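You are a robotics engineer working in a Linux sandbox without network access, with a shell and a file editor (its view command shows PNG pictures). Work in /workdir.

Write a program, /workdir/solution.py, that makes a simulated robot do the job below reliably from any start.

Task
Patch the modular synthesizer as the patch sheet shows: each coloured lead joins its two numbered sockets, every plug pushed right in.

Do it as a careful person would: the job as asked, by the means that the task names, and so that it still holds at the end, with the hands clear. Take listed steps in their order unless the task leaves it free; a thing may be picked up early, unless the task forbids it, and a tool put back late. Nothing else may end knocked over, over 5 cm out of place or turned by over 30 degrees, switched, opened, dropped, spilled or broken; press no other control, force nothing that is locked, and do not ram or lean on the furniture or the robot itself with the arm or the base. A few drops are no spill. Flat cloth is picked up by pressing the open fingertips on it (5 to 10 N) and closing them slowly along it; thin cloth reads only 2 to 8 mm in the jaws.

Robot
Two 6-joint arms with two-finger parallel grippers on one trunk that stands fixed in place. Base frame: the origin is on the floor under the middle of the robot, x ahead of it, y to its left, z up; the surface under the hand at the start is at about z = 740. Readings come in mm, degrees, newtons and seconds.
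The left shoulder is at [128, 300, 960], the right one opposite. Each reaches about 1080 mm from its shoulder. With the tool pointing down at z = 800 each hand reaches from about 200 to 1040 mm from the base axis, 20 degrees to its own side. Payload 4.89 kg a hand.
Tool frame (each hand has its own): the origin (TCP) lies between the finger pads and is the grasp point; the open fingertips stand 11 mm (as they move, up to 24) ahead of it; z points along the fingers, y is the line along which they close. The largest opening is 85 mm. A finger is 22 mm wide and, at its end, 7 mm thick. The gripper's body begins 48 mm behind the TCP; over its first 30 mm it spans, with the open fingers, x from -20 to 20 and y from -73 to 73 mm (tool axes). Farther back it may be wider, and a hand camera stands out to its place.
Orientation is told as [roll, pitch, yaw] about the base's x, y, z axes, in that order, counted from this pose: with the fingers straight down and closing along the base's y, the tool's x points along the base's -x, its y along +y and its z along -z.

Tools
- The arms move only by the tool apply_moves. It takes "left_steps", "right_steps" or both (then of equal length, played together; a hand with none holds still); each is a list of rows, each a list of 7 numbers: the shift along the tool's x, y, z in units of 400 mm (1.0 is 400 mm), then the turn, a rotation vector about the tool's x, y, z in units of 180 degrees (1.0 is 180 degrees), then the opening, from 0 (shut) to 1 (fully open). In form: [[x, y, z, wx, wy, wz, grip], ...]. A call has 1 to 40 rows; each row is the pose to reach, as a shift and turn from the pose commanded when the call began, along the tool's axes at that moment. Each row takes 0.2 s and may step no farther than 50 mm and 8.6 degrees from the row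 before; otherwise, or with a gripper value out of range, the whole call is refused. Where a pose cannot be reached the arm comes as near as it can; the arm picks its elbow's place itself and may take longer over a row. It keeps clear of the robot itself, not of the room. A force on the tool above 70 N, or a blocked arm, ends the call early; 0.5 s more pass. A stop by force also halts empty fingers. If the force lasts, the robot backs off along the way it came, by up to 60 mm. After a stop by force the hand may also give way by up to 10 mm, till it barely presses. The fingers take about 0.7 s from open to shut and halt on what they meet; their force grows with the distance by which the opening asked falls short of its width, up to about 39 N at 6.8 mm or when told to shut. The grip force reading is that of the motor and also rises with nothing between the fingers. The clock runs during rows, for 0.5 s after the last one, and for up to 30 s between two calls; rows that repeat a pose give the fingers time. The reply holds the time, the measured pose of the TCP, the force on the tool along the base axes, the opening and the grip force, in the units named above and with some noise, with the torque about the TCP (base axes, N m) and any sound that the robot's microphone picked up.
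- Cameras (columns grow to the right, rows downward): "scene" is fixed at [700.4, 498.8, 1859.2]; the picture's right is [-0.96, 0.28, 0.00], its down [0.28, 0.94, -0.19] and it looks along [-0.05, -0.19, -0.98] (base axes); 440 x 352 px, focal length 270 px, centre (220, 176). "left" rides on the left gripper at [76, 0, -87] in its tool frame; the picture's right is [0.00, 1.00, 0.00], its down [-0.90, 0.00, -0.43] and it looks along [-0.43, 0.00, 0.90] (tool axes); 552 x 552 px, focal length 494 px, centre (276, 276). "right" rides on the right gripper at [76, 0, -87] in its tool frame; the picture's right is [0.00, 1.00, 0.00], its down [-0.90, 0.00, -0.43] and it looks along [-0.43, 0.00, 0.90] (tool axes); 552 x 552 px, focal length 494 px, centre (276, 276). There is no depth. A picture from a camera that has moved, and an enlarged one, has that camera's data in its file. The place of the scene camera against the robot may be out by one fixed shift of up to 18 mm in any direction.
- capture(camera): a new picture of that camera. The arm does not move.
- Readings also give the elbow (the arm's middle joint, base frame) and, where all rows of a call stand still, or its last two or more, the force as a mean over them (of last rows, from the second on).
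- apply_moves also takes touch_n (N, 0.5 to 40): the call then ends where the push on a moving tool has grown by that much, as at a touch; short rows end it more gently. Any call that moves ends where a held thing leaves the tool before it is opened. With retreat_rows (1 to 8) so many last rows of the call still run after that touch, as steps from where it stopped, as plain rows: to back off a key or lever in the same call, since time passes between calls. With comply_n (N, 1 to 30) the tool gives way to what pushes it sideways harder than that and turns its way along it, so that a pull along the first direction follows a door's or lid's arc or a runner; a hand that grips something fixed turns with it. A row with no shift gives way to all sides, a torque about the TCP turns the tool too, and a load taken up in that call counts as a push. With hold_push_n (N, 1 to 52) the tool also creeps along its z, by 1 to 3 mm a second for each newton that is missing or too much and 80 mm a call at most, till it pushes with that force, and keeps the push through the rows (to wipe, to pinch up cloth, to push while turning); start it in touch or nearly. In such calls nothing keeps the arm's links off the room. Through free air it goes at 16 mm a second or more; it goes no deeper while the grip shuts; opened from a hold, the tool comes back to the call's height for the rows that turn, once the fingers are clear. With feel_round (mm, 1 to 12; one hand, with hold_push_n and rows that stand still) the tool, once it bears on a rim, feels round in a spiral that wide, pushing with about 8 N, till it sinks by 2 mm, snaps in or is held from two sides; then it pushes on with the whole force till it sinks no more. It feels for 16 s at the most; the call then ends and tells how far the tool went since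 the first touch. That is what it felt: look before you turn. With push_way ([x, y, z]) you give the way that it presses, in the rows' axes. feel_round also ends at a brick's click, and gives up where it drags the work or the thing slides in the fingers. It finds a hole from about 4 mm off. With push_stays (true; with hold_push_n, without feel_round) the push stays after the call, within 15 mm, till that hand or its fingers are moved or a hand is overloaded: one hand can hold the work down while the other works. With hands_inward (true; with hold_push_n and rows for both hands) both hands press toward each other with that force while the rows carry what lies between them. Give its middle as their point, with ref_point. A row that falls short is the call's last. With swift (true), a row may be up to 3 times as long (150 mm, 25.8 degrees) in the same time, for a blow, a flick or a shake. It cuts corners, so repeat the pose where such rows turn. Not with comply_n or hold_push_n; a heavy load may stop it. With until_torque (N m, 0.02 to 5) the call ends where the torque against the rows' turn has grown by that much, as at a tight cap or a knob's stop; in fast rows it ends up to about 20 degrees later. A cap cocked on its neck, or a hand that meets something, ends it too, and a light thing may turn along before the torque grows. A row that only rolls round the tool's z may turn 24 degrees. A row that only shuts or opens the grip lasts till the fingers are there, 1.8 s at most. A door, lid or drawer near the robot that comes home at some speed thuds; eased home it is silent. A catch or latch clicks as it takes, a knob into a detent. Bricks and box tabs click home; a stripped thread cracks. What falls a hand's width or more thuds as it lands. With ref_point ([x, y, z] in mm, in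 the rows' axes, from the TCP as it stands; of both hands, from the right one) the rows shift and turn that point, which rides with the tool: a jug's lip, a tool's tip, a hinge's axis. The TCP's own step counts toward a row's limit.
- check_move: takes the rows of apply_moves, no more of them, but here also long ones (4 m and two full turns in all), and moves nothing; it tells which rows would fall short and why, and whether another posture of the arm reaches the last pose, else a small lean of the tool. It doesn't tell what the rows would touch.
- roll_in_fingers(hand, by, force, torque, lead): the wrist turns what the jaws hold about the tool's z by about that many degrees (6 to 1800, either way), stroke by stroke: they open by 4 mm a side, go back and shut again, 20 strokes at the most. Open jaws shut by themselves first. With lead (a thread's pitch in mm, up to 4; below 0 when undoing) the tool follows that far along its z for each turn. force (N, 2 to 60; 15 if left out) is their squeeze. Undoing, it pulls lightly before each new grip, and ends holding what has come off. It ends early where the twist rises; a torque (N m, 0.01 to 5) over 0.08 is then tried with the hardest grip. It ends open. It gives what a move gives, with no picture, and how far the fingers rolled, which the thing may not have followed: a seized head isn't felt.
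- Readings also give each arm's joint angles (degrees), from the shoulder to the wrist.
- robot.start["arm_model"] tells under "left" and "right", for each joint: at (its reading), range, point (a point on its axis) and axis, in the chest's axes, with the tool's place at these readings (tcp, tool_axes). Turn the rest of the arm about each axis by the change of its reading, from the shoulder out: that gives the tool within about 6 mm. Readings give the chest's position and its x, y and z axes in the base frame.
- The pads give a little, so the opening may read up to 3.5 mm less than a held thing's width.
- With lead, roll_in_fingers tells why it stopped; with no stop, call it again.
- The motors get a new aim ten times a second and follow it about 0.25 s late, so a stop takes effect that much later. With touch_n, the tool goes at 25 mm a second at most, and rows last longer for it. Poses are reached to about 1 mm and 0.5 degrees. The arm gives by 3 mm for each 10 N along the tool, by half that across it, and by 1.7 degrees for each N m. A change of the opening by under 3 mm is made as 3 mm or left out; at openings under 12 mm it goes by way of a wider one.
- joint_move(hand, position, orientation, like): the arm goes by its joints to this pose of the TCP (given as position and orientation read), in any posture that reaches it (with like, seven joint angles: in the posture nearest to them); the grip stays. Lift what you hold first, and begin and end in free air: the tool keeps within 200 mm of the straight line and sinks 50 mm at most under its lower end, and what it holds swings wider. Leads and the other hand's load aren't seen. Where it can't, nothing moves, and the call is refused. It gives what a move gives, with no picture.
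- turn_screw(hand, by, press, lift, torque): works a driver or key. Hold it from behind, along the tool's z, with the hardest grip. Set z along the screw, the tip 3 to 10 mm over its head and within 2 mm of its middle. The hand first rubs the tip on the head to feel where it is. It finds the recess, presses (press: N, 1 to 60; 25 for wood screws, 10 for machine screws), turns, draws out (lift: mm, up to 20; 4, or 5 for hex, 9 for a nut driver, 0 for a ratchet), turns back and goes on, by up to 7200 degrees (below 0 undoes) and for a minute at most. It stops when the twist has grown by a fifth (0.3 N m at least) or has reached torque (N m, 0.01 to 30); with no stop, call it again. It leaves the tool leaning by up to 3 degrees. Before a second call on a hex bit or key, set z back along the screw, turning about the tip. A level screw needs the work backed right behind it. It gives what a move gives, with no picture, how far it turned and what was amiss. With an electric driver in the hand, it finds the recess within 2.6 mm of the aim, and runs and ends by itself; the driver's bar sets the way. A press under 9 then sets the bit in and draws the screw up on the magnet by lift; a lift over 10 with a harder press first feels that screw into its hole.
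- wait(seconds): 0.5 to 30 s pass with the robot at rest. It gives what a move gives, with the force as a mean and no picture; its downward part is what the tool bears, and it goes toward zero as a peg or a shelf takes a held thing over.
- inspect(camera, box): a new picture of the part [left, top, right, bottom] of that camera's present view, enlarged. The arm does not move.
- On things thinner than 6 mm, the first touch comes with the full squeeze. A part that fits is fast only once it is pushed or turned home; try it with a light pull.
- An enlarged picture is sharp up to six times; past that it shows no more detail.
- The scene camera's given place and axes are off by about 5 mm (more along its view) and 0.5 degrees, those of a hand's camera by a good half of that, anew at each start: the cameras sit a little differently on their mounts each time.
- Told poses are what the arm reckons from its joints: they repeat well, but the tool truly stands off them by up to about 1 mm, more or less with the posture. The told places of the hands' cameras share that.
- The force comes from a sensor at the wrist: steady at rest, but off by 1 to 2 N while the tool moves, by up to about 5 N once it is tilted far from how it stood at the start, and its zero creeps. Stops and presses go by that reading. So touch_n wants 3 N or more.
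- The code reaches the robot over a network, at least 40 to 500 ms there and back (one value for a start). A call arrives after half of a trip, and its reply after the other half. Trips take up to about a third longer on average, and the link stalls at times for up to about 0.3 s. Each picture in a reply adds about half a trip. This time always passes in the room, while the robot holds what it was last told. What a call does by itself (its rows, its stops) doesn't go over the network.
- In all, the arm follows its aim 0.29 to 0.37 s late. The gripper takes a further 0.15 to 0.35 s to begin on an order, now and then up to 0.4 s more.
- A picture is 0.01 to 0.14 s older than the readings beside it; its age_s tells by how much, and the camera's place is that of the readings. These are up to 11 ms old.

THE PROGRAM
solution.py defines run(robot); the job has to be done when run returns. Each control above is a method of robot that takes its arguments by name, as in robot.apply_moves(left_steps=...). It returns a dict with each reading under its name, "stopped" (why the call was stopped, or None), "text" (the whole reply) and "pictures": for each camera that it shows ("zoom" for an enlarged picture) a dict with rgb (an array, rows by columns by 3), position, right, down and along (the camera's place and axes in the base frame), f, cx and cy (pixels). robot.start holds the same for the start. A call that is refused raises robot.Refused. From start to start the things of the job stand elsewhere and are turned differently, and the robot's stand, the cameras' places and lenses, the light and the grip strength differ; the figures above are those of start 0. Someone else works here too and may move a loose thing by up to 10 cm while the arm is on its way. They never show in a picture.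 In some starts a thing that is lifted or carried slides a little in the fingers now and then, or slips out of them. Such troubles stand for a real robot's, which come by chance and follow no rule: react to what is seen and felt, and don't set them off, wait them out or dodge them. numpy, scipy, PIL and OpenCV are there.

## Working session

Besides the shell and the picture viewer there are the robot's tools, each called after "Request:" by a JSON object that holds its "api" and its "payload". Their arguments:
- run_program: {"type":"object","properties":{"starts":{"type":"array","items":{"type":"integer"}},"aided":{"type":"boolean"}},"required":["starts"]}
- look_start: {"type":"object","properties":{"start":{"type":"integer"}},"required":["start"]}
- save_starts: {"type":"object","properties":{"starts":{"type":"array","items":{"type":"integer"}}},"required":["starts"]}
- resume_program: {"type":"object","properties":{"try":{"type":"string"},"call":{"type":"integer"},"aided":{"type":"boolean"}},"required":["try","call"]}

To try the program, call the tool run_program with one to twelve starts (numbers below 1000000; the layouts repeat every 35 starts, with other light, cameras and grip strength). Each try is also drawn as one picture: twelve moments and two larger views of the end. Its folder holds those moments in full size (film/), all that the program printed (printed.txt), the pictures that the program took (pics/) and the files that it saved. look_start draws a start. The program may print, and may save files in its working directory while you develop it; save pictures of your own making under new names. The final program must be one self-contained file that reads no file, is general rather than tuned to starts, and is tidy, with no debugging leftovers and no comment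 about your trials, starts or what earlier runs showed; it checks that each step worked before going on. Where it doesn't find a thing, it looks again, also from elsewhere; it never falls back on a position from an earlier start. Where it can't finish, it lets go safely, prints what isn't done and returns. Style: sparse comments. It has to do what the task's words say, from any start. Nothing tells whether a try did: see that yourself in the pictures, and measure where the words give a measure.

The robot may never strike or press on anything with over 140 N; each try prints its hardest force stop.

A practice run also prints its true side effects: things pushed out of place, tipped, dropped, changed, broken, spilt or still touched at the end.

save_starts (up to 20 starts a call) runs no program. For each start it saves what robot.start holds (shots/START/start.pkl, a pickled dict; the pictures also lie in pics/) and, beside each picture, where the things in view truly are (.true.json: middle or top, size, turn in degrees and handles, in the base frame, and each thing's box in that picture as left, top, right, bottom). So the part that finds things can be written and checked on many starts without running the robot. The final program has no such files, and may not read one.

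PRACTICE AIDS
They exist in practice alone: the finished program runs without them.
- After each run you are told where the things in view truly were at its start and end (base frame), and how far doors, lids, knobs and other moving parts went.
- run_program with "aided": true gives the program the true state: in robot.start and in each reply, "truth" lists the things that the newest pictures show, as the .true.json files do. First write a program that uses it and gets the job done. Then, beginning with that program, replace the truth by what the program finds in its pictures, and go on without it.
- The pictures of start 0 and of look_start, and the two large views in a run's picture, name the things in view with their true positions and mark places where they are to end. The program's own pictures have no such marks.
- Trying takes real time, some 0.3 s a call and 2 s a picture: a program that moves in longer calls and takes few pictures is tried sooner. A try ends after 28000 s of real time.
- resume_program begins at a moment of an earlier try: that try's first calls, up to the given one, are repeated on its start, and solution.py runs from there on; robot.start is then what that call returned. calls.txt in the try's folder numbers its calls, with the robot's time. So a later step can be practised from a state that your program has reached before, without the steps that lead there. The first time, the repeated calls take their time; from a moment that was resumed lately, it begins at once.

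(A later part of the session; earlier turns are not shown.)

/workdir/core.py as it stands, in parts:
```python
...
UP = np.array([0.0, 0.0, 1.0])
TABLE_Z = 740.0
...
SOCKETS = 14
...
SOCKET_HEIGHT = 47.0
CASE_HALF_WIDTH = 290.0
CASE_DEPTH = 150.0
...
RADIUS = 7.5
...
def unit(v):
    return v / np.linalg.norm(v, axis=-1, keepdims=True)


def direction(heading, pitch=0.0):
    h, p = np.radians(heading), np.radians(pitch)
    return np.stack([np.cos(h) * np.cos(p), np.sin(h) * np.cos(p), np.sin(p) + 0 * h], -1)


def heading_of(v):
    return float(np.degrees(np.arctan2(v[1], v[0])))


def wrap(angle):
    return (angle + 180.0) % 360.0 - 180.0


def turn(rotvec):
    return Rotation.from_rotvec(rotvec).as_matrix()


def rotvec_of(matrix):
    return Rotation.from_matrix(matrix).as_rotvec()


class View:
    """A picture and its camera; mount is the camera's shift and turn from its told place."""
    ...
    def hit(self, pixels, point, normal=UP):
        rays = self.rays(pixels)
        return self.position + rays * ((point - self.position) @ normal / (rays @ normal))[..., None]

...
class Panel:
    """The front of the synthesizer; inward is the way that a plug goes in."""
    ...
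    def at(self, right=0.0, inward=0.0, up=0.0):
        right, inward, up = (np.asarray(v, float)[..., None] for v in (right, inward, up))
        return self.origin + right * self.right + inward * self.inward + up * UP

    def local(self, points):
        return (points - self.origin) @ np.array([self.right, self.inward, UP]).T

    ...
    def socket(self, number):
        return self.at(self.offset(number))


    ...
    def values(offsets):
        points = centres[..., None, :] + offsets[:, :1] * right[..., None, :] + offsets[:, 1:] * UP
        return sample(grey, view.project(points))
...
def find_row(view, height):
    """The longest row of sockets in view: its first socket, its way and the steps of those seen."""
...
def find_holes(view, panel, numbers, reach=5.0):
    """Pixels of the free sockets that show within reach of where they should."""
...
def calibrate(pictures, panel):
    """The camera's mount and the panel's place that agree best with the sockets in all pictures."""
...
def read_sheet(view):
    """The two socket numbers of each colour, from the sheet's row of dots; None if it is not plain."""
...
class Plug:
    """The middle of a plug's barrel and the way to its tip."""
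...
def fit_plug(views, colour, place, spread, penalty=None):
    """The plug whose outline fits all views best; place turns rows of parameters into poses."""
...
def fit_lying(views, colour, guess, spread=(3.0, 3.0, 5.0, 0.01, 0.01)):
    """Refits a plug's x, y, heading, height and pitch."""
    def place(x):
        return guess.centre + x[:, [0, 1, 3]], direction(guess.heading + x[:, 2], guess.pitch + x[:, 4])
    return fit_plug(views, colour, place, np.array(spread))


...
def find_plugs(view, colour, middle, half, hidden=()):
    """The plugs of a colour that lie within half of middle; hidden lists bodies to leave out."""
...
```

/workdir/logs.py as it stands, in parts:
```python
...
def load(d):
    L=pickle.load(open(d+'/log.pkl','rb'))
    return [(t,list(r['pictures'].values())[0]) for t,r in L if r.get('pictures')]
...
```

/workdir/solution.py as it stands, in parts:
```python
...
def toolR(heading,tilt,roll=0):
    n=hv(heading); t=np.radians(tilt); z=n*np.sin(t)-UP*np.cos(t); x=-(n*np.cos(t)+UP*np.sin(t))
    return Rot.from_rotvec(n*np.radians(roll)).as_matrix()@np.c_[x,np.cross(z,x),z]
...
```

```bash
cd /workdir && cat > src/40_arm.py <<'EOF'
FLIP = np.diag([-1.0, 1.0, -1.0])
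WIDEST = 85.0


def tool_axes(angles):
    """From heading, tilt (the fingers lean along the heading) and roll about the heading."""
    angles = np.asarray(angles, float)
    return Rotation.from_euler("ZXY", angles[..., [0, 2, 1]] * [1, 1, -1], degrees=True).as_matrix() @ FLIP


class Arm:
    def __init__(self, robot, hand):
        self.robot, self.hand = robot, hand
        start = robot.start
        model = start["arm_model"][hand]
        chest, origin = np.array(start["chest axes"]).T, np.array(start["chest position"])
        self.limits = np.array(model["range"])
        self.rest = np.array(model["at"])
        self.pivots = np.array(model["point"]) @ chest.T + origin
        self.hinges = np.array(model["axis"]) @ chest.T
        self.rest_pose = chest @ model["tcp"] + origin, chest @ np.array(model["tool_axes"]).T
        self.read(start)
        self.opening = min(self.gap, WIDEST)

    def read(self, reply):
        self.reply = reply
        self.stopped = reply["stopped"]
        self.position = np.array(reply[f"{self.hand}_position"], float)
        self.axes = Rotation.from_euler("xyz", reply[f"{self.hand}_orientation"], degrees=True).as_matrix() @ FLIP
        self.force = np.array(reply[f"{self.hand}_wrist_force"], float)
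        self.gap = reply[f"{self.hand}_finger_gap"]
        self.joints = np.array(reply[f"{self.hand}_joint angles"], float)
        self.angles = Rotation.from_matrix(self.axes @ FLIP).as_euler("ZXY", degrees=True)[[0, 2, 1]] * [1, -1, 1]
        self.angles[0] = self.unwound(self.position, self.angles[0])
        trace("  ", reply["time_s"], self.position, self.angles, "F", self.force, "gap", self.gap, (self.stopped or "")[:150], reply.get("heard") or "")  #dev

    def unwound(self, position, heading):
        """The heading as the last joint gets there, without passing its stop."""
        bearing = heading_of(position - self.pivots[0])
        return bearing + wrap(heading - bearing)

    def reaches(self, position, angles):
        joints, wanted = self.joints.copy(), tool_axes(angles)
        joints[6] -= self.angles[0] - self.unwound(position, angles[0])
        for _ in range(60):
            joints = joints.clip(*self.limits.T)
            spin, shift, pivots, hinges = np.eye(3), np.zeros(3), [], []
            for pivot, hinge, change in zip(self.pivots, self.hinges, np.radians(joints - self.rest)):
                pivots.append(spin @ pivot + shift)
                hinges.append(spin @ hinge)
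                spin = spin @ turn(hinge * change)
                shift = pivots[-1] - spin @ pivot
            tcp, axes = spin @ self.rest_pose[0] + shift, spin @ self.rest_pose[1]
            error = np.r_[position - tcp, 200 * rotvec_of(wanted @ axes.T)]
            if np.linalg.norm(error) < 0.5:
                return joints[3] > 22 and abs(joints[6]) < self.limits[6, 1] - 5
            slopes = np.vstack([np.cross(hinges, tcp - np.array(pivots)).T, 200 * np.array(hinges).T])
            step = np.linalg.solve(slopes.T @ slopes + 25 * np.eye(len(joints)), slopes.T @ error)
            joints += np.degrees(step * min(1.0, 0.3 / np.abs(step).max()))
        return False

    def follow(self, waypoints, step=40.0, opening=None, **options):
        """Goes through (position, angles) waypoints in straight lines; False if it was stopped."""
        if opening is not None:
            self.opening = opening
        poses, last = [], np.r_[self.position, self.angles]
        for position, angles in waypoints:
            pose = np.r_[position, self.unwound(position, angles[0]), angles[1:]]
            change = pose - last
            count = max(np.linalg.norm(change[:3]) / step, np.abs(change[3:]).sum() / 7.5, 1)
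            poses += list(np.linspace(last, pose, int(np.ceil(count)) + 1)[1:])
            last = pose
        poses.append(last)
        while poses:
            rows = []
            while poses and len(rows) < 40:
                spin = rotvec_of(self.axes.T @ tool_axes(poses[0][3:])) / np.pi
                if np.linalg.norm(spin) > 0.8:
                    break
                shift = self.axes.T @ (poses.pop(0)[:3] - self.position) / 400
                rows.append([float(v) for v in (*shift, *spin, self.opening / WIDEST)])
            self.read(self.robot.apply_moves(**{f"{self.hand}_steps": rows}, **options))
            if self.stopped:
                return False
        return True

    def go(self, position, angles=None, **options):
        return self.follow([(position, self.angles if angles is None else angles)], **options)

    def shift(self, by, **options):
        return self.go(self.position + by, **options)

    def grip(self, opening):
        self.opening = opening
        self.read(self.robot.apply_moves(**{f"{self.hand}_steps": [[0.0] * 6 + [opening / WIDEST]] * 3}))

    def picture(self, box=None):
        if box is None:
            return self.robot.capture(camera=self.hand)["pictures"][self.hand]
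        return self.robot.inspect(camera=self.hand, box=box)["pictures"]["zoom"]


EOF
cat > src/50_job.py <<'EOF'
TRAY_Z = 746.0
CRUISE_Z = 880.0
PICK_OPENING = 22.0
STANDOFF = 40.0


class Setback(Exception):
    pass


def corners(*spans):
    return np.array(list(itertools.product(*spans)), float)


class Job:
    def __init__(self, robot):
        self.robot = robot
        self.arm = Arm(robot, "left")
        self.mount = np.zeros(6)
        self.panel = None
        self.seated = {}

    def look(self, tag=""):
        view = View(self.arm.picture(), self.mount)
        note(tag, view, self)  #dev
        return view

    def travel(self, position, angles, **options):
        arm = self.arm
        height = max(CRUISE_Z, min(arm.position[2], position[2]))
        waypoints = [(position, angles)]
        if position[2] < height:
            waypoints.insert(0, (np.r_[position[:2], height], angles))
        if arm.position[2] < height - 1:
            waypoints.insert(0, (np.r_[arm.position[:2], height], arm.angles))
        if not arm.follow(waypoints, **options):
            raise Setback("the arm was stopped on its way")

    def look_from(self, right, inward, up, swing, tilt, tag=""):
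        self.travel(self.panel.at(right, inward, up), (self.panel.heading + swing, tilt, 0))
        return self.look(tag)

    def find_panel(self):
        height = TABLE_Z + SOCKET_HEIGHT
        home = self.arm.position
        for heading in (-30, 10, -70, 50, -110):
            self.travel(home, (heading, 25, 0))
            row = find_row(self.look("sweep"), height)
            for back in (400, 430, 370, 460):
                if row is None:
                    break
                self.panel, count = row
                trace("row", self.panel.origin, self.panel.heading, count)  #dev
                if count == SOCKETS:
                    return
                row = find_row(self.look_from(0, -back, 300, 0, 25, "row"), height) or row
        raise Setback("the row of sockets was not found")

    def survey(self):
        stations = ((0, -240, 150, 0, 30), (-170, -150, 100, 0, 30), (-170, -150, 120, -40, 10),
                    (0, -130, 95, 0, 45), (0, -130, 120, 0, 0), (170, -150, 120, 40, 10), (170, -150, 100, 0, 30))
        pictures = [self.look_from(*station, "cal").picture for station in stations]
        self.mount, self.panel, sightings, *_ = calibrate(pictures, self.panel)
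        trace("cal", self.mount, self.panel.origin, self.panel.heading, [len(s) for s in sightings])  #dev
        if len(set().union(*sightings)) < SOCKETS:
            raise Setback("not all sockets were seen")

    def read_patches(self):
        for station in ((0, -200, 330, 0, 50), (0, -150, 280, 0, 55), (40, -250, 350, 0, 50)):
            patches = read_sheet(self.look_from(*station, "sheet"))
            trace("sheet", patches)  #dev
            if patches:
                return patches
        return {"red": [1, 7], "green": [3, 9], "yellow": [4, 6], "blue": [8, 11], "purple": [10, 12], "white": [13, 14]}  #dev

    def hidden(self):
        bodies = [corners((-CASE_HALF_WIDTH, CASE_HALF_WIDTH), (-3, 2.5 * CASE_DEPTH), (-SOCKET_HEIGHT, 40))]
        bodies += [corners(self.panel.offset(n) + np.array([-10, 10]), (-40, 0), (-10, 10)) for n in self.seated]
        return [self.panel.at(*body.T) for body in bodies]

    def plugs_in(self, view, colour, middle=None, half=330):
        if middle is None:
            middle = view.hit(view.centre, (TRAY_Z + RADIUS) * UP)
        found = find_plugs(view, colour, middle, half, self.hidden())
        trace("plugs", colour, [(self.panel.local(p.centre).round(), round(wrap(p.heading - self.panel.heading)), round(p.score, 2)) for p in found])  #dev
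        return found

    def overview(self, right, inward=-250):
        for tilt in (0, 10, 20):
            if self.arm.reaches(self.panel.at(right, inward, 230), (self.panel.heading, tilt, 0)):
                break
        return self.look_from(right, inward, 230, 0, tilt, "over")

    def plan_grasp(self, plug):
        choices = itertools.product((30, 38, 22, 45, 12, 0), (0, 6, -6, 12, -12, 18, -18))
        for tilt, roll in sorted(choices, key=lambda c: abs(c[0] - 30) / 10 + abs(c[1]) / 6):
            angles = (plug.heading, tilt, roll)
            position = self.grasp_position(plug, angles)
            if self.arm.reaches(position, angles) and self.arm.reaches(position - 100 * tool_axes(angles)[:, 2], angles):
                return tilt, roll
        raise Setback("the plug cannot be reached")

    @staticmethod
    def grasp_position(plug, angles):
        axes = tool_axes(angles)
        tips = corners((-11, 11), np.array([-1, 1]) * (PICK_OPENING / 2 + 5), (23.7,)) @ axes.T
        rise = -tips[:, 2].min() - RADIUS + 1.0
        across = np.cross(axes[:, 1], plug.axis)
        return plug.centre + (5.0 - 23.0 * np.sin(np.radians(angles[1])) - 1.5) * plug.axis + across * rise / across[2]

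    def pick(self, colour, plug):
        arm = self.arm
        lean = self.plan_grasp(plug)
        angles = (plug.heading, *lean)
        trace("grasp", lean)  #dev
        self.travel(self.grasp_position(plug, angles) - 100 * tool_axes(angles)[:, 2], angles, opening=PICK_OPENING)
        far = self.look("far")
        near_by = [p for p in self.plugs_in(far, colour, plug.centre, 70) if np.linalg.norm(p.centre - plug.centre) < 18]
        if not near_by:
            raise Setback("the plug is not where it was")
        plug = near_by[0]
        angles = (plug.heading, *lean)
        arm.go(self.grasp_position(plug, angles) + 28 * UP, angles)
        near = self.look("near")
        plug = fit_lying([far, near], colour, plug, (2.0, 2.0, 2.0, 2.0, 2.0))
        trace("lying", self.panel.local(plug.centre), plug.centre, plug.heading, plug.pitch, plug.score)  #dev
        if plug.score < 0.35:
            raise Setback("the plug is not where it was")
        angles = (plug.heading, *lean)
        target = self.grasp_position(plug, angles)
        arm.go(target + 17 * UP, angles)
        arm.go(target - 0.5 * UP, angles, step=2.0, touch_n=4.0)
        if arm.position[2] > target[2] + 5:
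            raise Setback("the fingers did not get down")
        arm.grip(0.0)
        if not 12.5 < arm.gap < 16.8:
            raise Setback("the plug is not in the fingers")
        centre, axis = arm.axes.T @ (plug.centre - arm.position), arm.axes.T @ plug.axis
        return Plug(centre * [1, 0, 1], axis * [1, 0, 1])

    def refit_held(self, colour, held, spread=(3.0, 0.5, 3.0, 4.0, 0.5), tag="held"):
        arm, view = self.arm, self.look(tag)
        lean = np.degrees(np.arctan2(held.axis[2], -held.axis[0]))

        def place(x):
            slant, yaw = np.radians(lean + x[:, 3]), np.radians(x[:, 4])
            axes = np.stack([-np.cos(slant), yaw, np.sin(slant)], -1)
            return arm.position + (held.centre * [1, 0, 1] + x[:, :3]) @ arm.axes.T, unit(axes) @ arm.axes.T
        plug = fit_plug([view], colour, place, np.array(spread))
        fitted = Plug(arm.axes.T @ (plug.centre - arm.position), arm.axes.T @ plug.axis, plug.score)
        trace(tag, held.centre, held.tip, "->", fitted.centre, fitted.tip, round(plug.score, 2))  #dev
        return fitted, view

    def pose_for(self, held, tip):
        tilt = np.degrees(np.arctan2(held.axis[2], -held.axis[0]))
        angles = (self.panel.heading - np.degrees(np.arcsin(held.axis[1])), tilt, 0.0)
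        return tip - tool_axes(angles) @ held.tip, angles

    def insert(self, colour, held, number):
        arm, panel = self.arm, self.panel
        offset = panel.offset(number)
        if not arm.go(np.r_[arm.position[:2], panel.origin[2] + 50], step=15):
            raise Setback("the plug was lost")
        held, _ = self.refit_held(colour, held, tag="held1")
        above = self.pose_for(held, panel.at(offset, -STANDOFF, 30))
        if not arm.follow([above, self.pose_for(held, panel.at(offset, -STANDOFF))], step=20):
            raise Setback("the plug was lost")
        held, view = self.refit_held(colour, held, tag="held2")
        holes = find_holes(view, panel, [n for n in range(number - 2, number + 3) if 0 < n <= SOCKETS and n not in self.seated])
        shifts = {n: panel.local(view.hit(pixel, panel.origin, panel.inward)) - [panel.offset(n), 0, 0] for n, pixel in holes.items()}
        trace("holes", {n: s.round(1) for n, s in shifts.items()})  #dev
        hole = panel.socket(number)
        if number in holes:
            hole = view.hit(holes[number], panel.origin, panel.inward)
        arm.go(*self.pose_for(held, hole - 14 * panel.inward), step=15)
        arm.go(*self.pose_for(held, hole - 5 * panel.inward), step=5)
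        self.look("entry")

        def tip():
            return panel.local(arm.position + arm.axes @ held.tip) - panel.local(hole)
        trace("tip", tip())  #dev
        arm.go(*self.pose_for(held, hole + 12 * panel.inward), step=2, touch_n=7.0)
        trace("tip", tip())  #dev
        if tip()[1] < 7:
            self.look("miss")
            arm.shift(-20 * panel.inward)
            raise Setback("the plug missed the socket")
        arm.shift((25 - tip()[1]) * panel.inward, step=2, touch_n=20.0)
        trace("tip", tip(), -arm.force @ panel.inward)  #dev
        for _ in range(8):
            arm.shift(1.5 * panel.inward, step=1)
            trace("tip", tip(), -arm.force @ panel.inward)  #dev
            if tip()[1] > 30 and -arm.force @ panel.inward > 18:
                break
        self.look("pushed")
        arm.grip(PICK_OPENING)
        arm.shift(60 * UP, step=20)
        self.seated[number] = colour
        self.look("after")

    def let_go(self):
        self.arm.grip(PICK_OPENING)
        self.arm.shift(40 * UP)

    def patch(self, colour, numbers, plugs):
        side = np.sign(np.mean([self.panel.local(p.centre)[0] for p in plugs]) - np.mean(self.panel.offset(numbers)))
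        last = np.mean([p.centre for p in plugs], 0)
        for number in sorted(numbers, key=lambda n: side * n):
            for attempt in range(3):
                trace("==", colour, number, attempt)  #dev
                try:
                    if not plugs:
                        plugs = self.plugs_in(self.overview(np.clip(self.panel.local(last)[0], -300, 300)), colour)
                        plugs = plugs[:2 - sum(c == colour for c in self.seated.values())]
                    if not plugs:
                        raise Setback("no plug")
                    plug = min(plugs, key=lambda p: side * self.panel.local(p.centre)[0])
                    plugs = []
                    self.insert(colour, self.pick(colour, plug), number)
                    break
                except Setback as setback:
                    trace("setback", setback)  #dev
                    self.let_go()

    def run(self):
        other = Arm(self.robot, "right")
        other.go(np.array([420.0, -280.0, 1120.0]), (0, 0, 0))
        self.find_panel()
        self.survey()
        patches = self.read_patches()
        views = [self.overview(right) for right in (300, -300)]
        leads = {}
        for colour in patches:
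            leads[colour] = sorted((p for v in views for p in self.plugs_in(v, colour)), key=lambda p: -p.score)[:2]
        places = {c: np.mean([self.panel.local(p.centre)[0] for p in plugs]) for c, plugs in leads.items() if plugs}
        for colour in sorted(places, key=lambda c: (places[c] > 0, abs(places[c]))):
            self.patch(colour, patches[colour], leads[colour])
        self.overview(0)
        print("seated", self.seated)  #dev


def run(robot):
    Job(robot).run()
EOF
cat > devtail.py <<'EOF'

import json as _json, pickle as _pickle, traceback as _tb, time as _time
np.set_printoptions(precision=1, suppress=True, linewidth=250, legacy="1.25")
_LINES, _NOTES, _CALLS = [], [], [0]
def trace(*a):
    _LINES.append(f"[{_CALLS[0]}] " + " ".join(f"{x:.2f}" if isinstance(x, (float, np.floating)) else str(x) for x in a))
def note(tag, view, job):
    trace("pic", tag)
    p = {k: v for k, v in view.picture.items() if k != "rgb"}
    _NOTES.append(dict(call=_CALLS[0], tag=tag, picture=p, mount=job.mount.copy(), seated=dict(job.seated), position=job.arm.position, axes=job.arm.axes,
                       panel=None if job.panel is None else (job.panel.origin.copy(), job.panel.heading), extra=getattr(job, "extra", None)))
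class _Spy:
    def __init__(s, r): s._r = r
    def __getattr__(s, k):
        v = getattr(s._r, k)
        if k in ("start", "Refused"): return v
        def f(**kw):
            out = v(**kw); _CALLS[0] += 1
            if "truth" in out and k in ("capture", "inspect"): _NOTES.append(dict(call=_CALLS[0], tag="truth", truth=out["truth"]))
            return out
        return f
_run = run
def run(robot):
    t = _time.process_time()
    try:
        _run(_Spy(robot))
    except Exception:
        trace(_tb.format_exc()); print(_tb.format_exc()[-600:])
    finally:
        trace("cpu", _time.process_time() - t)
        open("trace.txt", "w").write("\n".join(_LINES) + "\n")
        _pickle.dump(_NOTES, open("notes.pkl", "wb"))
EOF
cat > build.sh <<'EOF'
#!/bin/bash
cd /workdir; cat src/[0-9]*.py devtail.py > core.py
if [ "$1" = final ]; then cat src/[0-9]*.py | grep -v '#dev$' > solution.py; else cp core.py solution.py; fi
EOF
./build.sh; cat > t_arm.py <<'EOF'
from core import *; import pickle, time, devlib
class R: start=pickle.load(open('shots/0/start.pkl','rb'))
a=Arm(R,'left')
print(np.abs(tool_axes((-40,30,10))-devlib.toolR(-40,30,10)).max())
j=Job(R); j.panel=Panel([848,240,787],-45)
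for c in [(1035,552),(1060,560),(478,-10),(900,400)]:
  for h in (-45,-135,45,130):
    p=Plug([*c,753.5],direction(h)); t=time.time()
    try: g=j.plan_grasp(p); print(c,h,g,j.grasp_position(p,(h,*g))-p.centre,time.time()-t)
    except Setback as e: print(c,h,e,time.time()-t)
EOF
python3 t_arm.py
```

```text
4.440892098500626e-16
(1035, 552) -45 (38, 0) [-7.54  7.54 18.95] 0.004892826080322266
(1035, 552) -135 the plug cannot be reached 0.3960566520690918
(1035, 552) 45 (30, 0) [-5.66 -5.66 19.52] 0.0028688907623291016
(1035, 552) 130 the plug cannot be reached 0.38817787170410156
(1060, 560) -45 (38, 6) [-9.06  6.02 20.48] 0.035520076751708984
(1060, 560) -135 the plug cannot be reached 0.38997673988342285
(1060, 560) 45 (38, 0) [-7.54 -7.54 18.95] 0.004545450210571289
(1060, 560) 130 the plug cannot be reached 0.3919529914855957
(478, -10) -45 (30, 0) [-5.66  5.66 19.52] 0.0026214122772216797
(478, -10) -135 (30, 0) [ 5.66  5.66 19.52] 0.002071380615234375
(478, -10) 45 (30, 0) [-5.66 -5.66 19.52] 0.0026564598083496094
(478, -10) 130 (30, 0) [ 5.14 -6.13 19.52] 0.0026824474334716797
(900, 400) -45 (30, 0) [-5.66  5.66 19.52] 0.002218484878540039
(900, 400) -135 (12, 0) [ 0.91  0.91 18.97] 0.08858442306518555
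(900, 400) 45 (30, 0) [-5.66 -5.66 19.52] 0.0023856163024902344
(900, 400) 130 (12, 0) [ 0.82 -0.98 18.97] 0.08304262161254883
```

```bash
cd /workdir && ls -la solution.py core.py src && tail -5 src/50_job.py && python3 -c "import core; print('ok')"
```

```text
-rw-r--r-- 1 agent agent 35203 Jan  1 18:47 core.py
-rw-r--r-- 1 agent agent 35203 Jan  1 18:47 solution.py

src:
total 56
drwxr-xr-x 2 agent agent  4096 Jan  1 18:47 .
drwxr-xr-x 8 agent agent  4096 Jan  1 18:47 ..
-rw-r--r-- 1 agent agent  1127 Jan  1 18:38 00_head.py
-rw-r--r-- 1 agent agent  2233 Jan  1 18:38 10_view.py
-rw-r--r-- 1 agent agent  5351 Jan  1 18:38 20_panel.py
-rw-r--r-- 1 agent agent  1884 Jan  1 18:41 25_sheet.py
-rw-r--r-- 1 agent agent  6516 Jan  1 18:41 30_plug.py
-rw-r--r-- 1 agent agent  5087 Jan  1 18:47 40_arm.py
-rw-r--r-- 1 agent agent 11536 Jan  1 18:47 50_job.py
        print("seated", self.seated)  #dev


def run(robot):
    Job(robot).run()
ok
```

Request:
{"api": "run_program", "payload": {"starts": [0,1,3,5], "aided": true}}

```text
start 0: the program ran to its end; ended at 490 s after 303 calls; force stops 0; side effects: none; picture: runs/009_start0/film.png
truly, at the start (base frame, mm): blue synthesizer lead middle [516.0, 213.0, 749.0]; blue synthesizer plug middle [623.0, 135.0, 753.0], turned -135.0 degrees; blue synthesizer plug middle [594.0, 106.0, 753.0], turned -135.0 degrees; red synthesizer lead middle [935.0, 624.0, 749.0]; red synthesizer plug middle [1041.0, 546.0, 753.0], turned -135.0 degrees; red synthesizer plug middle [1012.0, 517.0, 753.0], turned -135.0 degrees; purple synthesizer lead middle [458.0, 155.0, 749.0]; purple synthesizer plug middle [565.0, 77.0, 753.0], turned -135.0 degrees; purple synthesizer plug middle [536.0, 48.0, 753.0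], turned -135.0 degrees; green synthesizer lead middle [877.0, 566.0, 749.0]; green synthesizer plug middle [983.0, 488.0, 753.0], turned -135.0 degrees; green synthesizer plug middle [954.0, 459.0, 753.0], turned -135.0 degrees; white synthesizer lead middle [400.0, 97.0, 749.0]; white synthesizer plug middle [507.0, 19.0, 753.0], turned -135.0 degrees; white synthesizer plug middle [478.0, -10.0, 753.0], turned -135.0 degrees; yellow synthesizer lead middle [819.0, 508.0, 749.0]
truly, at the end (base frame, mm): blue synthesizer lead middle [672.0, 247.0, 765.0]; blue synthesizer plug middle [799.0, 195.0, 788.0], turned -136.0 degrees; blue synthesizer plug middle [718.0, 115.0, 788.0], turned -136.0 degrees; red synthesizer lead middle [826.0, 383.0, 767.0]; red synthesizer plug middle [986.0, 384.0, 788.0], turned -136.0 degrees; red synthesizer plug middle [827.0, 221.0, 788.0], turned -136.0 degrees; purple synthesizer lead middle [630.0, 208.0, 765.0]; purple synthesizer plug middle [744.0, 142.0, 788.0], turned -136.0 degrees; purple synthesizer plug middle [691.0, 88.0, 788.0], turned -136.0 degrees; green synthesizer lead middle [775.0, 328.0, 765.0]; green synthesizer plug middle [936.0, 327.0, 788.0], turned -136.0 degrees; green synthesizer plug middle [773.0, 167.0, 788.0], turned -136.0 degrees; white synthesizer lead middle [523.0, 137.0, 758.0]; white synthesizer plug middle [662.0, 63.0, 788.0], turned -136.0 degrees; white synthesizer plug middle [483.0, -11.0, 753.0], turned -170.0 degrees; yellow synthesizer lead middle [818.0, 507.0, 749.0]
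seated {9: 'green', 3: 'green', 7: 'red', 1: 'red', 8: 'blue', 11: 'blue', 10: 'purple', 12: 'purple', 13: 'white'}

start 1: the program ran to its end; ended at 640 s after 378 calls; force stops 0; side effects: none; picture: runs/009_start1/film.png
truly, at the start (base frame, mm): blue synthesizer lead middle [453.0, 228.0, 749.0]; blue synthesizer plug middle [565.0, 156.0, 753.0], turned -132.0 degrees; blue synthesizer plug middle [537.0, 126.0, 753.0], turned -132.0 degrees; red synthesizer lead middle [882.0, 671.0, 749.0]; red synthesizer plug middle [985.0, 589.0, 753.0], turned -137.0 degrees; red synthesizer plug middle [955.0, 561.0, 753.0], turned -137.0 degrees; purple synthesizer lead middle [399.0, 166.0, 749.0]; purple synthesizer plug middle [510.0, 95.0, 753.0], turned -132.0 degrees; purple synthesizer plug middle [483.0, 65.0, 753.0], turned -132.0 degrees; green synthesizer lead middle [822.0, 616.0, 749.0]; green synthesizer plug middle [925.0, 533.0, 753.0], turned -137.0 degrees; green synthesizer plug middle [895.0, 506.0, 753.0], turned -137.0 degrees; white synthesizer lead middle [344.0, 105.0, 749.0]; white synthesizer plug middle [455.0, 34.0, 753.0], turned -132.0 degrees; white synthesizer plug middle [428.0, 3.0, 753.0], turned -132.0 degrees; yellow synthesizer lead middle [761.0, 560.0, 749.0]
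truly, at the end (base frame, mm): blue synthesizer lead middle [637.0, 266.0, 765.0]; blue synthesizer plug middle [768.0, 217.0, 788.0], turned -132.0 degrees; blue synthesizer plug middle [686.0, 138.0, 788.0], turned -132.0 degrees; red synthesizer lead middle [785.0, 407.0, 769.0]; red synthesizer plug middle [946.0, 415.0, 788.0], turned -132.0 degrees; red synthesizer plug middle [794.0, 246.0, 788.0], turned -132.0 degrees; purple synthesizer lead middle [597.0, 226.0, 765.0]; purple synthesizer plug middle [717.0, 161.0, 788.0], turned -132.0 degrees; purple synthesizer plug middle [660.0, 110.0, 788.0], turned -132.0 degrees; green synthesizer lead middle [734.0, 351.0, 769.0]; green synthesizer plug middle [895.0, 358.0, 788.0], turned -132.0 degrees; green synthesizer plug middle [743.0, 189.0, 788.0], turned -132.0 degrees; white synthesizer lead middle [522.0, 173.0, 759.0]; white synthesizer plug middle [628.0, 89.0, 788.0], turned -134.0 degrees; white synthesizer plug middle [592.0, 66.0, 760.0], turned -134.0 degrees; yellow synthesizer lead middle [750.0, 387.0, 763.0]
seated {6: 'yellow', 4: 'yellow', 9: 'green', 3: 'green', 7: 'red', 1: 'red', 8: 'blue', 11: 'blue', 10: 'purple', 12: 'purple', 13: 'white', 14: 'white'}

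start 3: the program ran to its end; ended at 663 s after 378 calls; force stops 0; side effects: none; picture: runs/009_start3/film.png
truly, at the start (base frame, mm): blue synthesizer lead middle [461.0, 245.0, 749.0]; blue synthesizer plug middle [568.0, 168.0, 753.0], turned -135.0 degrees; blue synthesizer plug middle [539.0, 139.0, 753.0], turned -135.0 degrees; red synthesizer lead middle [905.0, 678.0, 749.0]; red synthesizer plug middle [1005.0, 592.0, 753.0], turned -140.0 degrees; red synthesizer plug middle [974.0, 566.0, 753.0], turned -140.0 degrees; purple synthesizer lead middle [403.0, 187.0, 749.0]; purple synthesizer plug middle [510.0, 110.0, 753.0], turned -135.0 degrees; purple synthesizer plug middle [482.0, 81.0, 753.0], turned -135.0 degrees; green synthesizer lead middle [842.0, 625.0, 749.0]; green synthesizer plug middle [942.0, 539.0, 753.0], turned -140.0 degrees; green synthesizer plug middle [911.0, 513.0, 753.0], turned -140.0 degrees; white synthesizer lead middle [346.0, 128.0, 749.0]; white synthesizer plug middle [453.0, 51.0, 753.0], turned -135.0 degrees; white synthesizer plug middle [424.0, 22.0, 753.0], turned -135.0 degrees; yellow synthesizer lead middle [780.0, 572.0, 749.0]
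truly, at the end (base frame, mm): blue synthesizer lead middle [635.0, 278.0, 765.0]; blue synthesizer plug middle [763.0, 228.0, 788.0], turned -135.0 degrees; blue synthesizer plug middle [683.0, 147.0, 788.0], turned -135.0 degrees; red synthesizer lead middle [746.0, 405.0, 760.0]; red synthesizer plug middle [909.0, 464.0, 755.0], turned -81.0 degrees; red synthesizer plug middle [789.0, 255.0, 788.0], turned -135.0 degrees; purple synthesizer lead middle [593.0, 238.0, 765.0]; purple synthesizer plug middle [709.0, 174.0, 788.0], turned -135.0 degrees; purple synthesizer plug middle [656.0, 120.0, 788.0], turned -135.0 degrees; green synthesizer lead middle [735.0, 363.0, 769.0]; green synthesizer plug middle [896.0, 363.0, 788.0], turned -134.0 degrees; green synthesizer plug middle [736.0, 201.0, 788.0], turned -135.0 degrees; white synthesizer lead middle [528.0, 177.0, 768.0]; white synthesizer plug middle [629.0, 93.0, 788.0], turned -135.0 degrees; white synthesizer plug middle [598.0, 70.0, 788.0], turned -135.0 degrees; yellow synthesizer lead middle [752.0, 399.0, 763.0]
seated {6: 'yellow', 4: 'yellow', 9: 'green', 3: 'green', 7: 'red', 8: 'blue', 11: 'blue', 10: 'purple', 12: 'purple', 13: 'white', 14: 'white'}

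start 5: the program ran to its end; ended at 603 s after 377 calls; force stops 0; side effects: none; picture: runs/009_start5/film.png
truly, at the start (base frame, mm): blue synthesizer lead middle [513.0, 208.0, 749.0]; blue synthesizer plug middle [611.0, 120.0, 753.0], turned -141.0 degrees; blue synthesizer plug middle [580.0, 94.0, 753.0], turned -141.0 degrees; red synthesizer lead middle [923.0, 633.0, 749.0]; red synthesizer plug middle [1028.0, 553.0, 753.0], turned -136.0 degrees; red synthesizer plug middle [999.0, 525.0, 753.0], turned -136.0 degrees; purple synthesizer lead middle [449.0, 156.0, 749.0]; purple synthesizer plug middle [548.0, 68.0, 753.0], turned -141.0 degrees; purple synthesizer plug middle [516.0, 42.0, 753.0], turned -141.0 degrees; green synthesizer lead middle [864.0, 576.0, 749.0]; green synthesizer plug middle [969.0, 496.0, 753.0], turned -136.0 degrees; green synthesizer plug middle [940.0, 468.0, 753.0], turned -136.0 degrees; white synthesizer lead middle [386.0, 104.0, 749.0]; white synthesizer plug middle [484.0, 16.0, 753.0], turned -141.0 degrees; white synthesizer plug middle [453.0, -10.0, 753.0], turned -141.0 degrees; yellow synthesizer lead middle [805.0, 519.0, 749.0]
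truly, at the end (base frame, mm): blue synthesizer lead middle [671.0, 245.0, 765.0]; blue synthesizer plug middle [798.0, 195.0, 788.0], turned -136.0 degrees; blue synthesizer plug middle [719.0, 113.0, 788.0], turned -136.0 degrees; red synthesizer lead middle [824.0, 382.0, 770.0]; red synthesizer plug middle [984.0, 385.0, 788.0], turned -135.0 degrees; red synthesizer plug middle [828.0, 219.0, 788.0], turned -136.0 degrees; purple synthesizer lead middle [628.0, 205.0, 765.0]; purple synthesizer plug middle [743.0, 142.0, 788.0], turned -136.0 degrees; purple synthesizer plug middle [692.0, 86.0, 788.0], turned -136.0 degrees; green synthesizer lead middle [775.0, 328.0, 769.0]; green synthesizer plug middle [937.0, 325.0, 788.0], turned -136.0 degrees; green synthesizer plug middle [773.0, 166.0, 788.0], turned -136.0 degrees; white synthesizer lead middle [563.0, 145.0, 768.0]; white synthesizer plug middle [663.0, 61.0, 788.0], turned -136.0 degrees; white synthesizer plug middle [633.0, 37.0, 788.0], turned -135.0 degrees; yellow synthesizer lead middle [790.0, 362.0, 763.0]
seated {6: 'yellow', 4: 'yellow', 9: 'green', 3: 'green', 7: 'red', 1: 'red', 8: 'blue', 11: 'blue', 10: 'purple', 12: 'purple', 13: 'white', 14: 'white'}
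```

View /workdir/runs/009_start5/film.png

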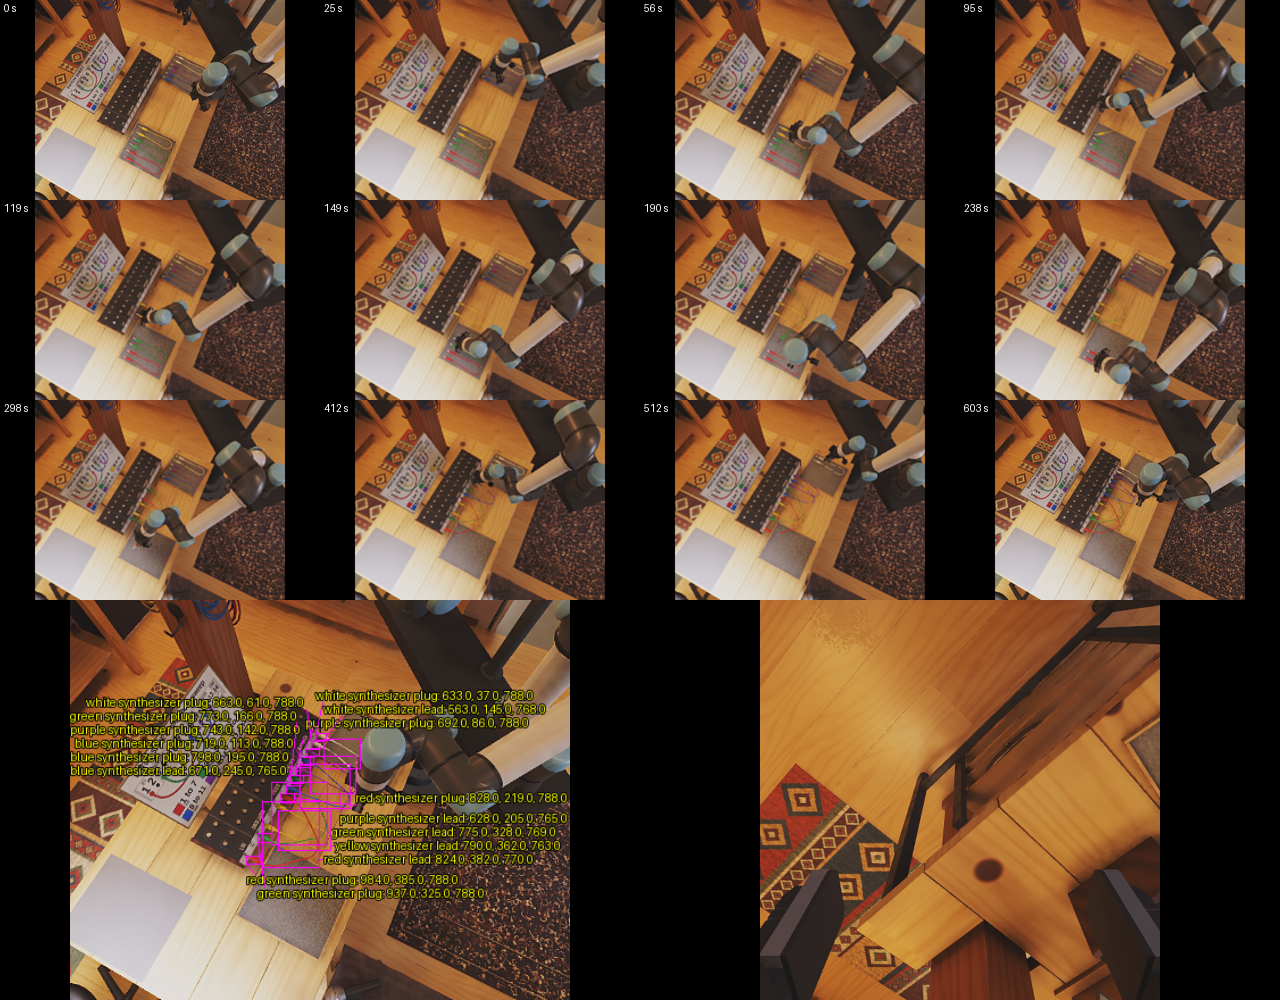

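```bash
cd /workdir && grep -v '^\[[0-9]*\]    ' runs/009_start5/trace.txt | grep -v '\] pic' | cut -c1-260 | head -120
```

```text
[3] row [837.9 234.7 787. ] -44.44 12
[5] row [811.8 208.2 787. ] -44.51 14
[19] cal [-2.7 -0.6  0.  -0.2  0.1  0.3] [812.7 205.1 786.4] -45.00 [12, 7, 8, 8, 5, 8, 7]
[21] sheet None
[23] sheet None
[25] sheet None
[29] plugs red []
[29] plugs red [(array([-357., -105.,  -33.]), 0, 0.96), (array([-398., -105.,  -33.]), -1, 0.95)]
[29] plugs green []
[29] plugs green [(array([-316., -106.,  -33.]), -1, 0.91), (array([-276., -106.,  -33.]), -1, 0.91)]
[29] plugs yellow []
[29] plugs yellow [(array([-235., -107.,  -33.]), 0, 0.95), (array([-194., -108.,  -33.]), 0, 0.93)]
[29] plugs blue [(array([203., -93., -33.]), -5, 0.95), (array([243., -97., -33.]), -6, 0.94)]
[29] plugs blue []
[29] plugs purple [(array([ 324., -104.,  -33.]), -6, 0.85), (array([ 284., -101.,  -33.]), -5, 0.85)]
[29] plugs purple []
[29] plugs white [(array([ 406., -112.,  -33.]), -5, 0.92), (array([ 365., -108.,  -33.]), -6, 0.91), (array([437., -69., -33.]), 178, 0.47), (array([540.,  32., -33.]), -15, 0.43), (array([ 89., -44., -33.]), -134, 0.36)]
[29] plugs white [(array([-408., -179.,  -33.]), 175, 0.59), (array([-404.,  -71.,  -33.]), -173, 0.56), (array([-508.,  -38.,  -33.]), 26, 0.36)]
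[29] == yellow 6 0
[29] grasp (30, 0)
[31] plugs yellow [(array([-194., -107.,  -33.]), 0, 0.98), (array([-234., -107.,  -33.]), 0, 0.98)]
[33] lying [-193.7 -107.2  -33.1] [873.9 417.8 753.3] -45.49 -1.55 0.99
[38] held1 [ 3.5 -0.  19.8] [-36.7  -0.   44.1] -> [ 2.4 -0.3 21.7] [-37.8  -0.3  46.1] 0.91
[40] held2 [ 2.4 -0.3 21.7] [-37.8  -0.3  46.1] -> [ 2.3 -0.4 22.6] [-38.   -0.3  46.6] 0.89
[40] holes {6: array([ 0.1, -0. ,  0.2])}
[43] tip [-0.5 -4.3  0.3]
[44] tip [ 0.  11.2  0.2]
[45] tip [-0.  20.3 -0.2] 16.33
[46] tip [ 0.  20.8 -0.3] 18.81
[47] tip [-0.2 21.3 -0.3] 21.35
[48] tip [-0.1 25.4 -0.6] 16.33
[49] tip [-0.1 26.5 -0.5] 15.98
[50] tip [-0.  28.6 -0.5] 16.12
[51] tip [-0.1 29.9 -0.5] 16.40
[52] tip [-0.  31.  -0.9] 16.19
[53] tip [ 0.  31.5 -0.9] 19.73
[57] == yellow 4 0
[59] plugs yellow [(array([-231., -101.,  -33.]), 35, 0.93)]
[59] grasp (30, 0)
[61] plugs yellow [(array([-230., -101.,  -33.]), 35, 0.98)]
[63] lying [-230.9  -99.9  -33.4] [905.3 438.9 753. ] -10.30 -1.76 0.97
[68] held1 [ 3.4  0.  20.7] [-36.5   0.   45.5] -> [ 3.2  0.1 21.2] [-36.8   0.   45.8] 0.81
[70] held2 [ 3.2  0.1 21.2] [-36.8   0.   45.8] -> [ 1.6 -0.4 24.1] [-39.   -0.4  47.6] 0.90
[70] holes {4: array([ 0.1, -0. ,  0.3])}
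[73] tip [-0.2 -4.4 -0.1]
[74] tip [ 0.2 11.7 -0.4]
[75] tip [ 0.  21.9 -0.6] 10.75
[76] tip [ 0.  22.6 -0.6] 13.36
[77] tip [ 0.  23.  -0.7] 15.91
[78] tip [-0.1 23.2 -0.8] 21.50
[79] tip [-0.6 26.  -0.9] 16.83
[80] tip [-0.4 27.3 -0.9] 16.83
[81] tip [-0.6 29.3 -1.1] 16.26
[82] tip [-0.7 30.1 -1.2] 16.90
[83] tip [-1.  31.8 -0.8] 16.76
[87] == green 9 0
[87] grasp (30, 0)
[89] plugs green [(array([-316., -106.,  -33.]), 0, 0.97), (array([-276., -106.,  -33.]), -1, 0.96)]
[91] lying [-275.6 -106.   -33.1] [932.6 474.9 753.3] -45.62 -1.86 0.97
[96] held1 [ 3.3 -0.  20.2] [-36.6   0.   45.1] -> [ 2.8 -0.2 20.5] [-37.   -0.2  45.5] 0.93
[98] held2 [ 2.8 -0.2 20.5] [-37.   -0.2  45.5] -> [ 2.3 -0.2 21.5] [-37.8  -0.1  46.1] 0.93
[98] holes {9: array([-0.5,  0. ,  0.6])}
[101] tip [-0.4 -4.3  0. ]
[102] tip [-0.2 11.2  0. ]
[103] tip [-0.2 20.3 -0.2] 17.61
[104] tip [-0.3 20.9 -0.4] 21.07
[105] tip [-0.2 23.3 -0.6] 19.52
[106] tip [-0.4 23.9 -0.6] 18.67
[107] tip [-0.4 26.2 -0.6] 18.38
[108] tip [-0.2 27.7 -0.6] 18.24
[109] tip [-0.2 29.4 -0.6] 18.53
[110] tip [-0.2 30.9 -0.7] 18.60
[114] == green 3 0
[116] plugs green [(array([-247., -125.,  -33.]), 70, 0.76)]
[116] grasp (30, 0)
[118] plugs green [(array([-246., -124.,  -33.]), 69, 0.97)]
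[120] lying [-246.3 -123.7  -33.4] [899.4 466.7 753. ] 24.12 -2.05 0.97
[125] held1 [ 3.   0.  20.6] [-36.9   0.   45.6] -> [ 3.4  0.  20.9] [-36.1   0.1  46.4] 0.89
[127] held2 [ 3.4  0.  20.9] [-36.1   0.1  46.4] -> [ 3.  -0.3 21.5] [-37.   -0.2  46.3] 0.94
[127] holes {3: array([-0.3,  0. ,  0.5])}
[130] tip [-0.1 -4.7 -0.1]
[131] tip [ 0.1 11.1 -1.1]
[132] tip [ 0.1 21.9 -0.6] 13.72
[133] tip [-0.1 22.5 -1. ] 17.18
[134] tip [-0.1 22.9 -0.9] 18.24
[135] tip [-0.1 25.4 -0.8] 15.34
[136] tip [ 0.1 26.5 -0.7] 15.27
[137] tip [ 0.1 28.8 -0.7] 14.99
[138] tip [-0.1 30.  -0.8] 15.27
[139] tip [-0.1 31.2 -0.8] 15.13
[140] tip [-0.2 32.7 -0.9] 17.54
[144] == red 7 0
[144] grasp (30, 0)
[146] plugs red [(array([-358., -105.,  -33.]), -1, 0.99), (array([-398., -104.,  -33.]), 0, 0.99)]
[148] lying [-357.5 -104.6  -33.2] [991.5 531.8 753.2] -45.72 -1.31 0.99
[153] held1 [ 2.6 -0.  20.5] [-37.6  -0.   44.9] -> [ 2.2 -0.1 21.3] [-37.8  -0.2  46.1] 0.99
[155] held2 [ 2.2 -0.1 21.3] [-37.8  -0.2  46.1] -> [ 2.  -0.4 22. ] [-38.3  -0.3  46.3] 0.98
[155] holes {7: array([-0.6,  0. ,  0.7])}
[158] tip [-0.2 -4.3 -0. ]
[159] tip [-0.2 11.9  0.1]
[160] tip [ 0.  21.5 -0.1] 12.30
[161] tip [-0.1 22.1 -0.2] 14.21
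[162] tip [ 0.1 24.2 -0.3] 13.93
[163] tip [-0.2 25.4 -0.5] 13.79
[164] tip [-0.3 26.8 -0.6] 13.93
[165] tip [-0.1 28.4 -0.9] 14.21
[166] tip [-0.1 30.  -0.7] 13.79
[167] tip [-0.1 31.5 -0.8] 14.00
[168] tip [-0.2 32.1 -0.8] 17.68
[172] == red 1 0
[174] plugs red [(array([-293., -127.,  -33.]), 67, 0.95)]
[174] grasp (30, 0)
[176] plugs red [(array([-292., -126.,  -33.]), 67, 0.99)]
[178] lying [-292.3 -126.2  -33.5] [930.2 501.  752.9] 21.80 -1.33 0.99
[183] held1 [ 2.9  0.  20.6] [-37.3   0.   45. ] -> [ 2.9  0.  21.7] [-37.2   0.1  46.2] 0.94
[185] held2 [ 2.9  0.  21.7] [-37.2   0.1  46.2] -> [ 2.6 -0.2 21.5] [-37.5  -0.2  45.9] 0.98
[185] holes {1: array([-0.5, -0. ,  1. ])}
[188] tip [ 0.5 -5.  -0.3]
[189] tip [-0.1 11.5 -0.6]
[190] tip [-0.  21.2 -0.5] 10.39
```

```bash
cd /workdir && cat > tr.py <<'EOF'
import sys,re,glob
# compact trace: python3 tr.py run [from_call to_call] 
d=glob.glob('runs/'+sys.argv[1])[0]; a=int(sys.argv[2]) if len(sys.argv)>2 else 0; b=int(sys.argv[3]) if len(sys.argv)>3 else 10**6
full=len(sys.argv)>4
for l in open(d+'/trace.txt'):
    m=re.match(r'\[(\d+)\] (.*)',l)
    if not m: print(l.rstrip()); continue
    c=int(m[1]); t=m[2]
    if not a<=c<=b: continue
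    if not full and (t.startswith('pic') or (t.startswith('   ') and 'stopped' not in t and 'snap' not in t and 'thud' not in t)): continue
    t=re.sub(r'array\(|np\.float64\(','',t); t=re.sub(r'\s+',' ',t).replace('., ',',').replace('.]),',']')
    print(c,t[:230])
EOF
cat > pushes.py <<'EOF'
import sys,re,glob
for d in sorted(glob.glob('runs/'+sys.argv[1])):
    print(d); cur=''
    for l in open(d+'/trace.txt'):
        if '] == ' in l: 
            if cur: print(cur)
            cur=l.split('== ')[1].strip()+': '
        m=re.search(r'\] tip \[\s*(\S+)\s+(\S+)\s+(\S+)\s*\] ?(\S+)?',l)
        if m: cur+=f' {float(m[2]):.0f}'+(f'/{float(m[4]):.0f}' if m[4] else '')
        if 'snap' in l: cur+=' SNAP'
        if 'setback' in l: cur+=' !'+l.split('setback')[1].strip()
    print(cur)
EOF
python3 pushes.py '009*'; tail -n1 runs/009*/trace.txt
```

```text
runs/009_start0
green 9 0:  -5 11 22/11 24/11 26/11 27/12 28/11 SNAP 30/11 31/14 31/18
green 3 0:  -5 12 20/15 21/17 22/18 24/16 26/14 28/15 29/16 31/15 32/15
red 7 0:  -6 13 22/10 23/11 23/14 26/12 27/13 28/13 30/13 31/14 SNAP 33/14
red 1 0:  -6 12 22/9 23/12 24/14 25/14 27/14 28/14 30/14 30/15 33/13
blue 8 0:  -5 12 22/8 23/11 24/14 25/15 26/15 28/15 29/14 31/14 32/14
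blue 11 0:  -4 11 21/17 21/20 23/18 25/18 26/19 28/18 29/18 SNAP 31/18
purple 10 0:  -5 12 23/8 23/10 24/13 26/13 26/14 27/14 28/15 31/14 32/14
purple 12 0:  -6 12 22/14 23/15 25/15 27/14 27/15 28/14 30/14 SNAP 32/14 32/19
white 13 0:  -5 12 23/6 23/11 23/14 25/13 27/13 29/11 31/11 32/11 33/11
white 14 0:  !the plug is not where it was
white 14 1:  !the plug is not where it was
white 14 2:  !the plug is not where it was
runs/009_start1
yellow 6 0:  -5 10 19/21 20/24 23/19 25/19 26/18 SNAP 28/17 30/17 30/20 30/25
yellow 4 0:  -6 12 21/12 22/15 24/14 25/14 27/14 28/14 30/14 SNAP 32/14 32/17
green 9 0:  -5 12 22/11 24/11 25/11 27/10 28/10 30/11 SNAP 31/11 32/15 32/18
green 3 0:  -5 12 22/9 22/11 23/13 25/11 27/11 28/11 29/11 SNAP 32/11 33/12
red 7 0:  -5 11 22/13 24/10 25/13 27/12 28/13 29/13 SNAP 31/13 32/16 32/19
red 1 0:  -6 12 21/12 22/14 24/13 25/13 27/13 28/13 30/13 SNAP 31/13 32/14
blue 8 0:  -5 11 20/20 20/23 23/19 24/21 26/21 27/20 29/20 SNAP 31/19
blue 11 0:  -6 10 18/1 18/5 18/10 18/14 18/19 18/24 20/21 22/23 24/23
purple 10 0:  -5 12 21/13 22/16 22/19 25/14 26/15 28/15 29/15 30/15 SNAP 32/15
purple 12 0:  -5 12 21/13 21/16 22/19 22/21 24/20 26/19 28/19 28/22 31/20
white 13 0:  -6 12 22/13 22/16 25/13 25/18 28/14 29/14 30/16 32/15 33/14
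white 14 0:  -5 12 22/8 22/14 22/18 23/16 25/17 27/17 29/17 31/15 31/18
runs/009_start3
yellow 6 0:  -5 9 21/-6 21/-4 21/0 21/4 21/7 21/13 22/14 23/13 25/14
yellow 4 0:  -5 10 21/16 22/16 24/16 26/16 27/16 SNAP 28/17 28/19 28/27 29/27
green 9 0:  -5 12 21/13 22/15 24/10 26/11 28/11 29/11 SNAP 31/12 32/12 32/17
green 3 0:  -5 12 22/12 22/13 24/10 25/10 27/10 29/11 30/10 SNAP 31/12 32/13
red 7 0:  -5 12 21/12 23/12 25/12 26/13 28/12 29/12 SNAP 31/12 32/15 32/17
red 1 0:  -4 6 !the plug missed the socket
red 1 1:  !no plug
red 1 2:  !no plug
blue 8 0:  -5 11 23/9 24/10 26/10 28/8 SNAP 29/9 31/11 31/15 31/18 31/22
blue 11 0:  -5 11 20/16 21/20 24/16 26/16 27/16 29/16 SNAP 30/15 31/18 32/20
purple 10 0:  -6 13 22/9 23/12 24/11 26/11 28/12 29/12 30/12 SNAP 32/12 33/11
purple 12 0:  -5 12 21/13 22/16 22/19 25/17 27/15 27/18 29/17 SNAP 31/17 32/19
white 13 0:  -5 12 22/11 23/14 24/13 26/13 27/12 29/12 31/12 SNAP 32/13 33/13
white 14 0:  -5 12 22/8 23/12 23/14 24/17 26/17 28/16 28/19 31/15 32/14
runs/009_start5
yellow 6 0:  -4 11 20/16 21/19 21/21 25/16 26/16 29/16 30/16 SNAP 31/16 32/20
yellow 4 0:  -4 12 22/11 23/13 23/16 23/22 26/17 27/17 29/16 30/17 32/17
green 9 0:  -4 11 20/18 21/21 23/20 24/19 26/18 28/18 29/19 SNAP 31/19
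green 3 0:  -5 11 22/14 22/17 23/18 25/15 26/15 29/15 30/15 SNAP 31/15 33/18
red 7 0:  -4 12 22/12 22/14 24/14 25/14 27/14 28/14 30/14 SNAP 32/14 32/18
red 1 0:  -5 12 21/10 22/14 23/16 24/16 26/16 28/15 29/16 30/17 32/17
blue 8 0:  -5 12 22/9 23/12 24/14 24/15 25/18 26/17 28/17 30/17 32/17
blue 11 0:  -5 11 20/22 22/20 23/20 25/20 26/21 28/19 SNAP 29/20 30/22
purple 10 0:  -5 12 22/10 23/14 23/16 24/20 25/20 25/23 28/17 30/17 31/17
purple 12 0:  -4 11 22/12 22/14 24/12 26/12 27/12 29/12 31/12 SNAP 32/11 33/15
white 13 0:  -5 12 22/10 23/12 24/15 24/17 26/16 28/16 28/17 31/16 32/16
white 14 0:  -5 12 22/12 22/17 25/12 25/16 27/16 28/17 30/15 32/15 33/15
==> runs/009_start0/trace.txt <==
[303] cpu 19.80

==> runs/009_start1/trace.txt <==
[378] cpu 20.74

==> runs/009_start3/trace.txt <==
[378] cpu 20.96

==> runs/009_start5/trace.txt <==
[377] cpu 20.94
```

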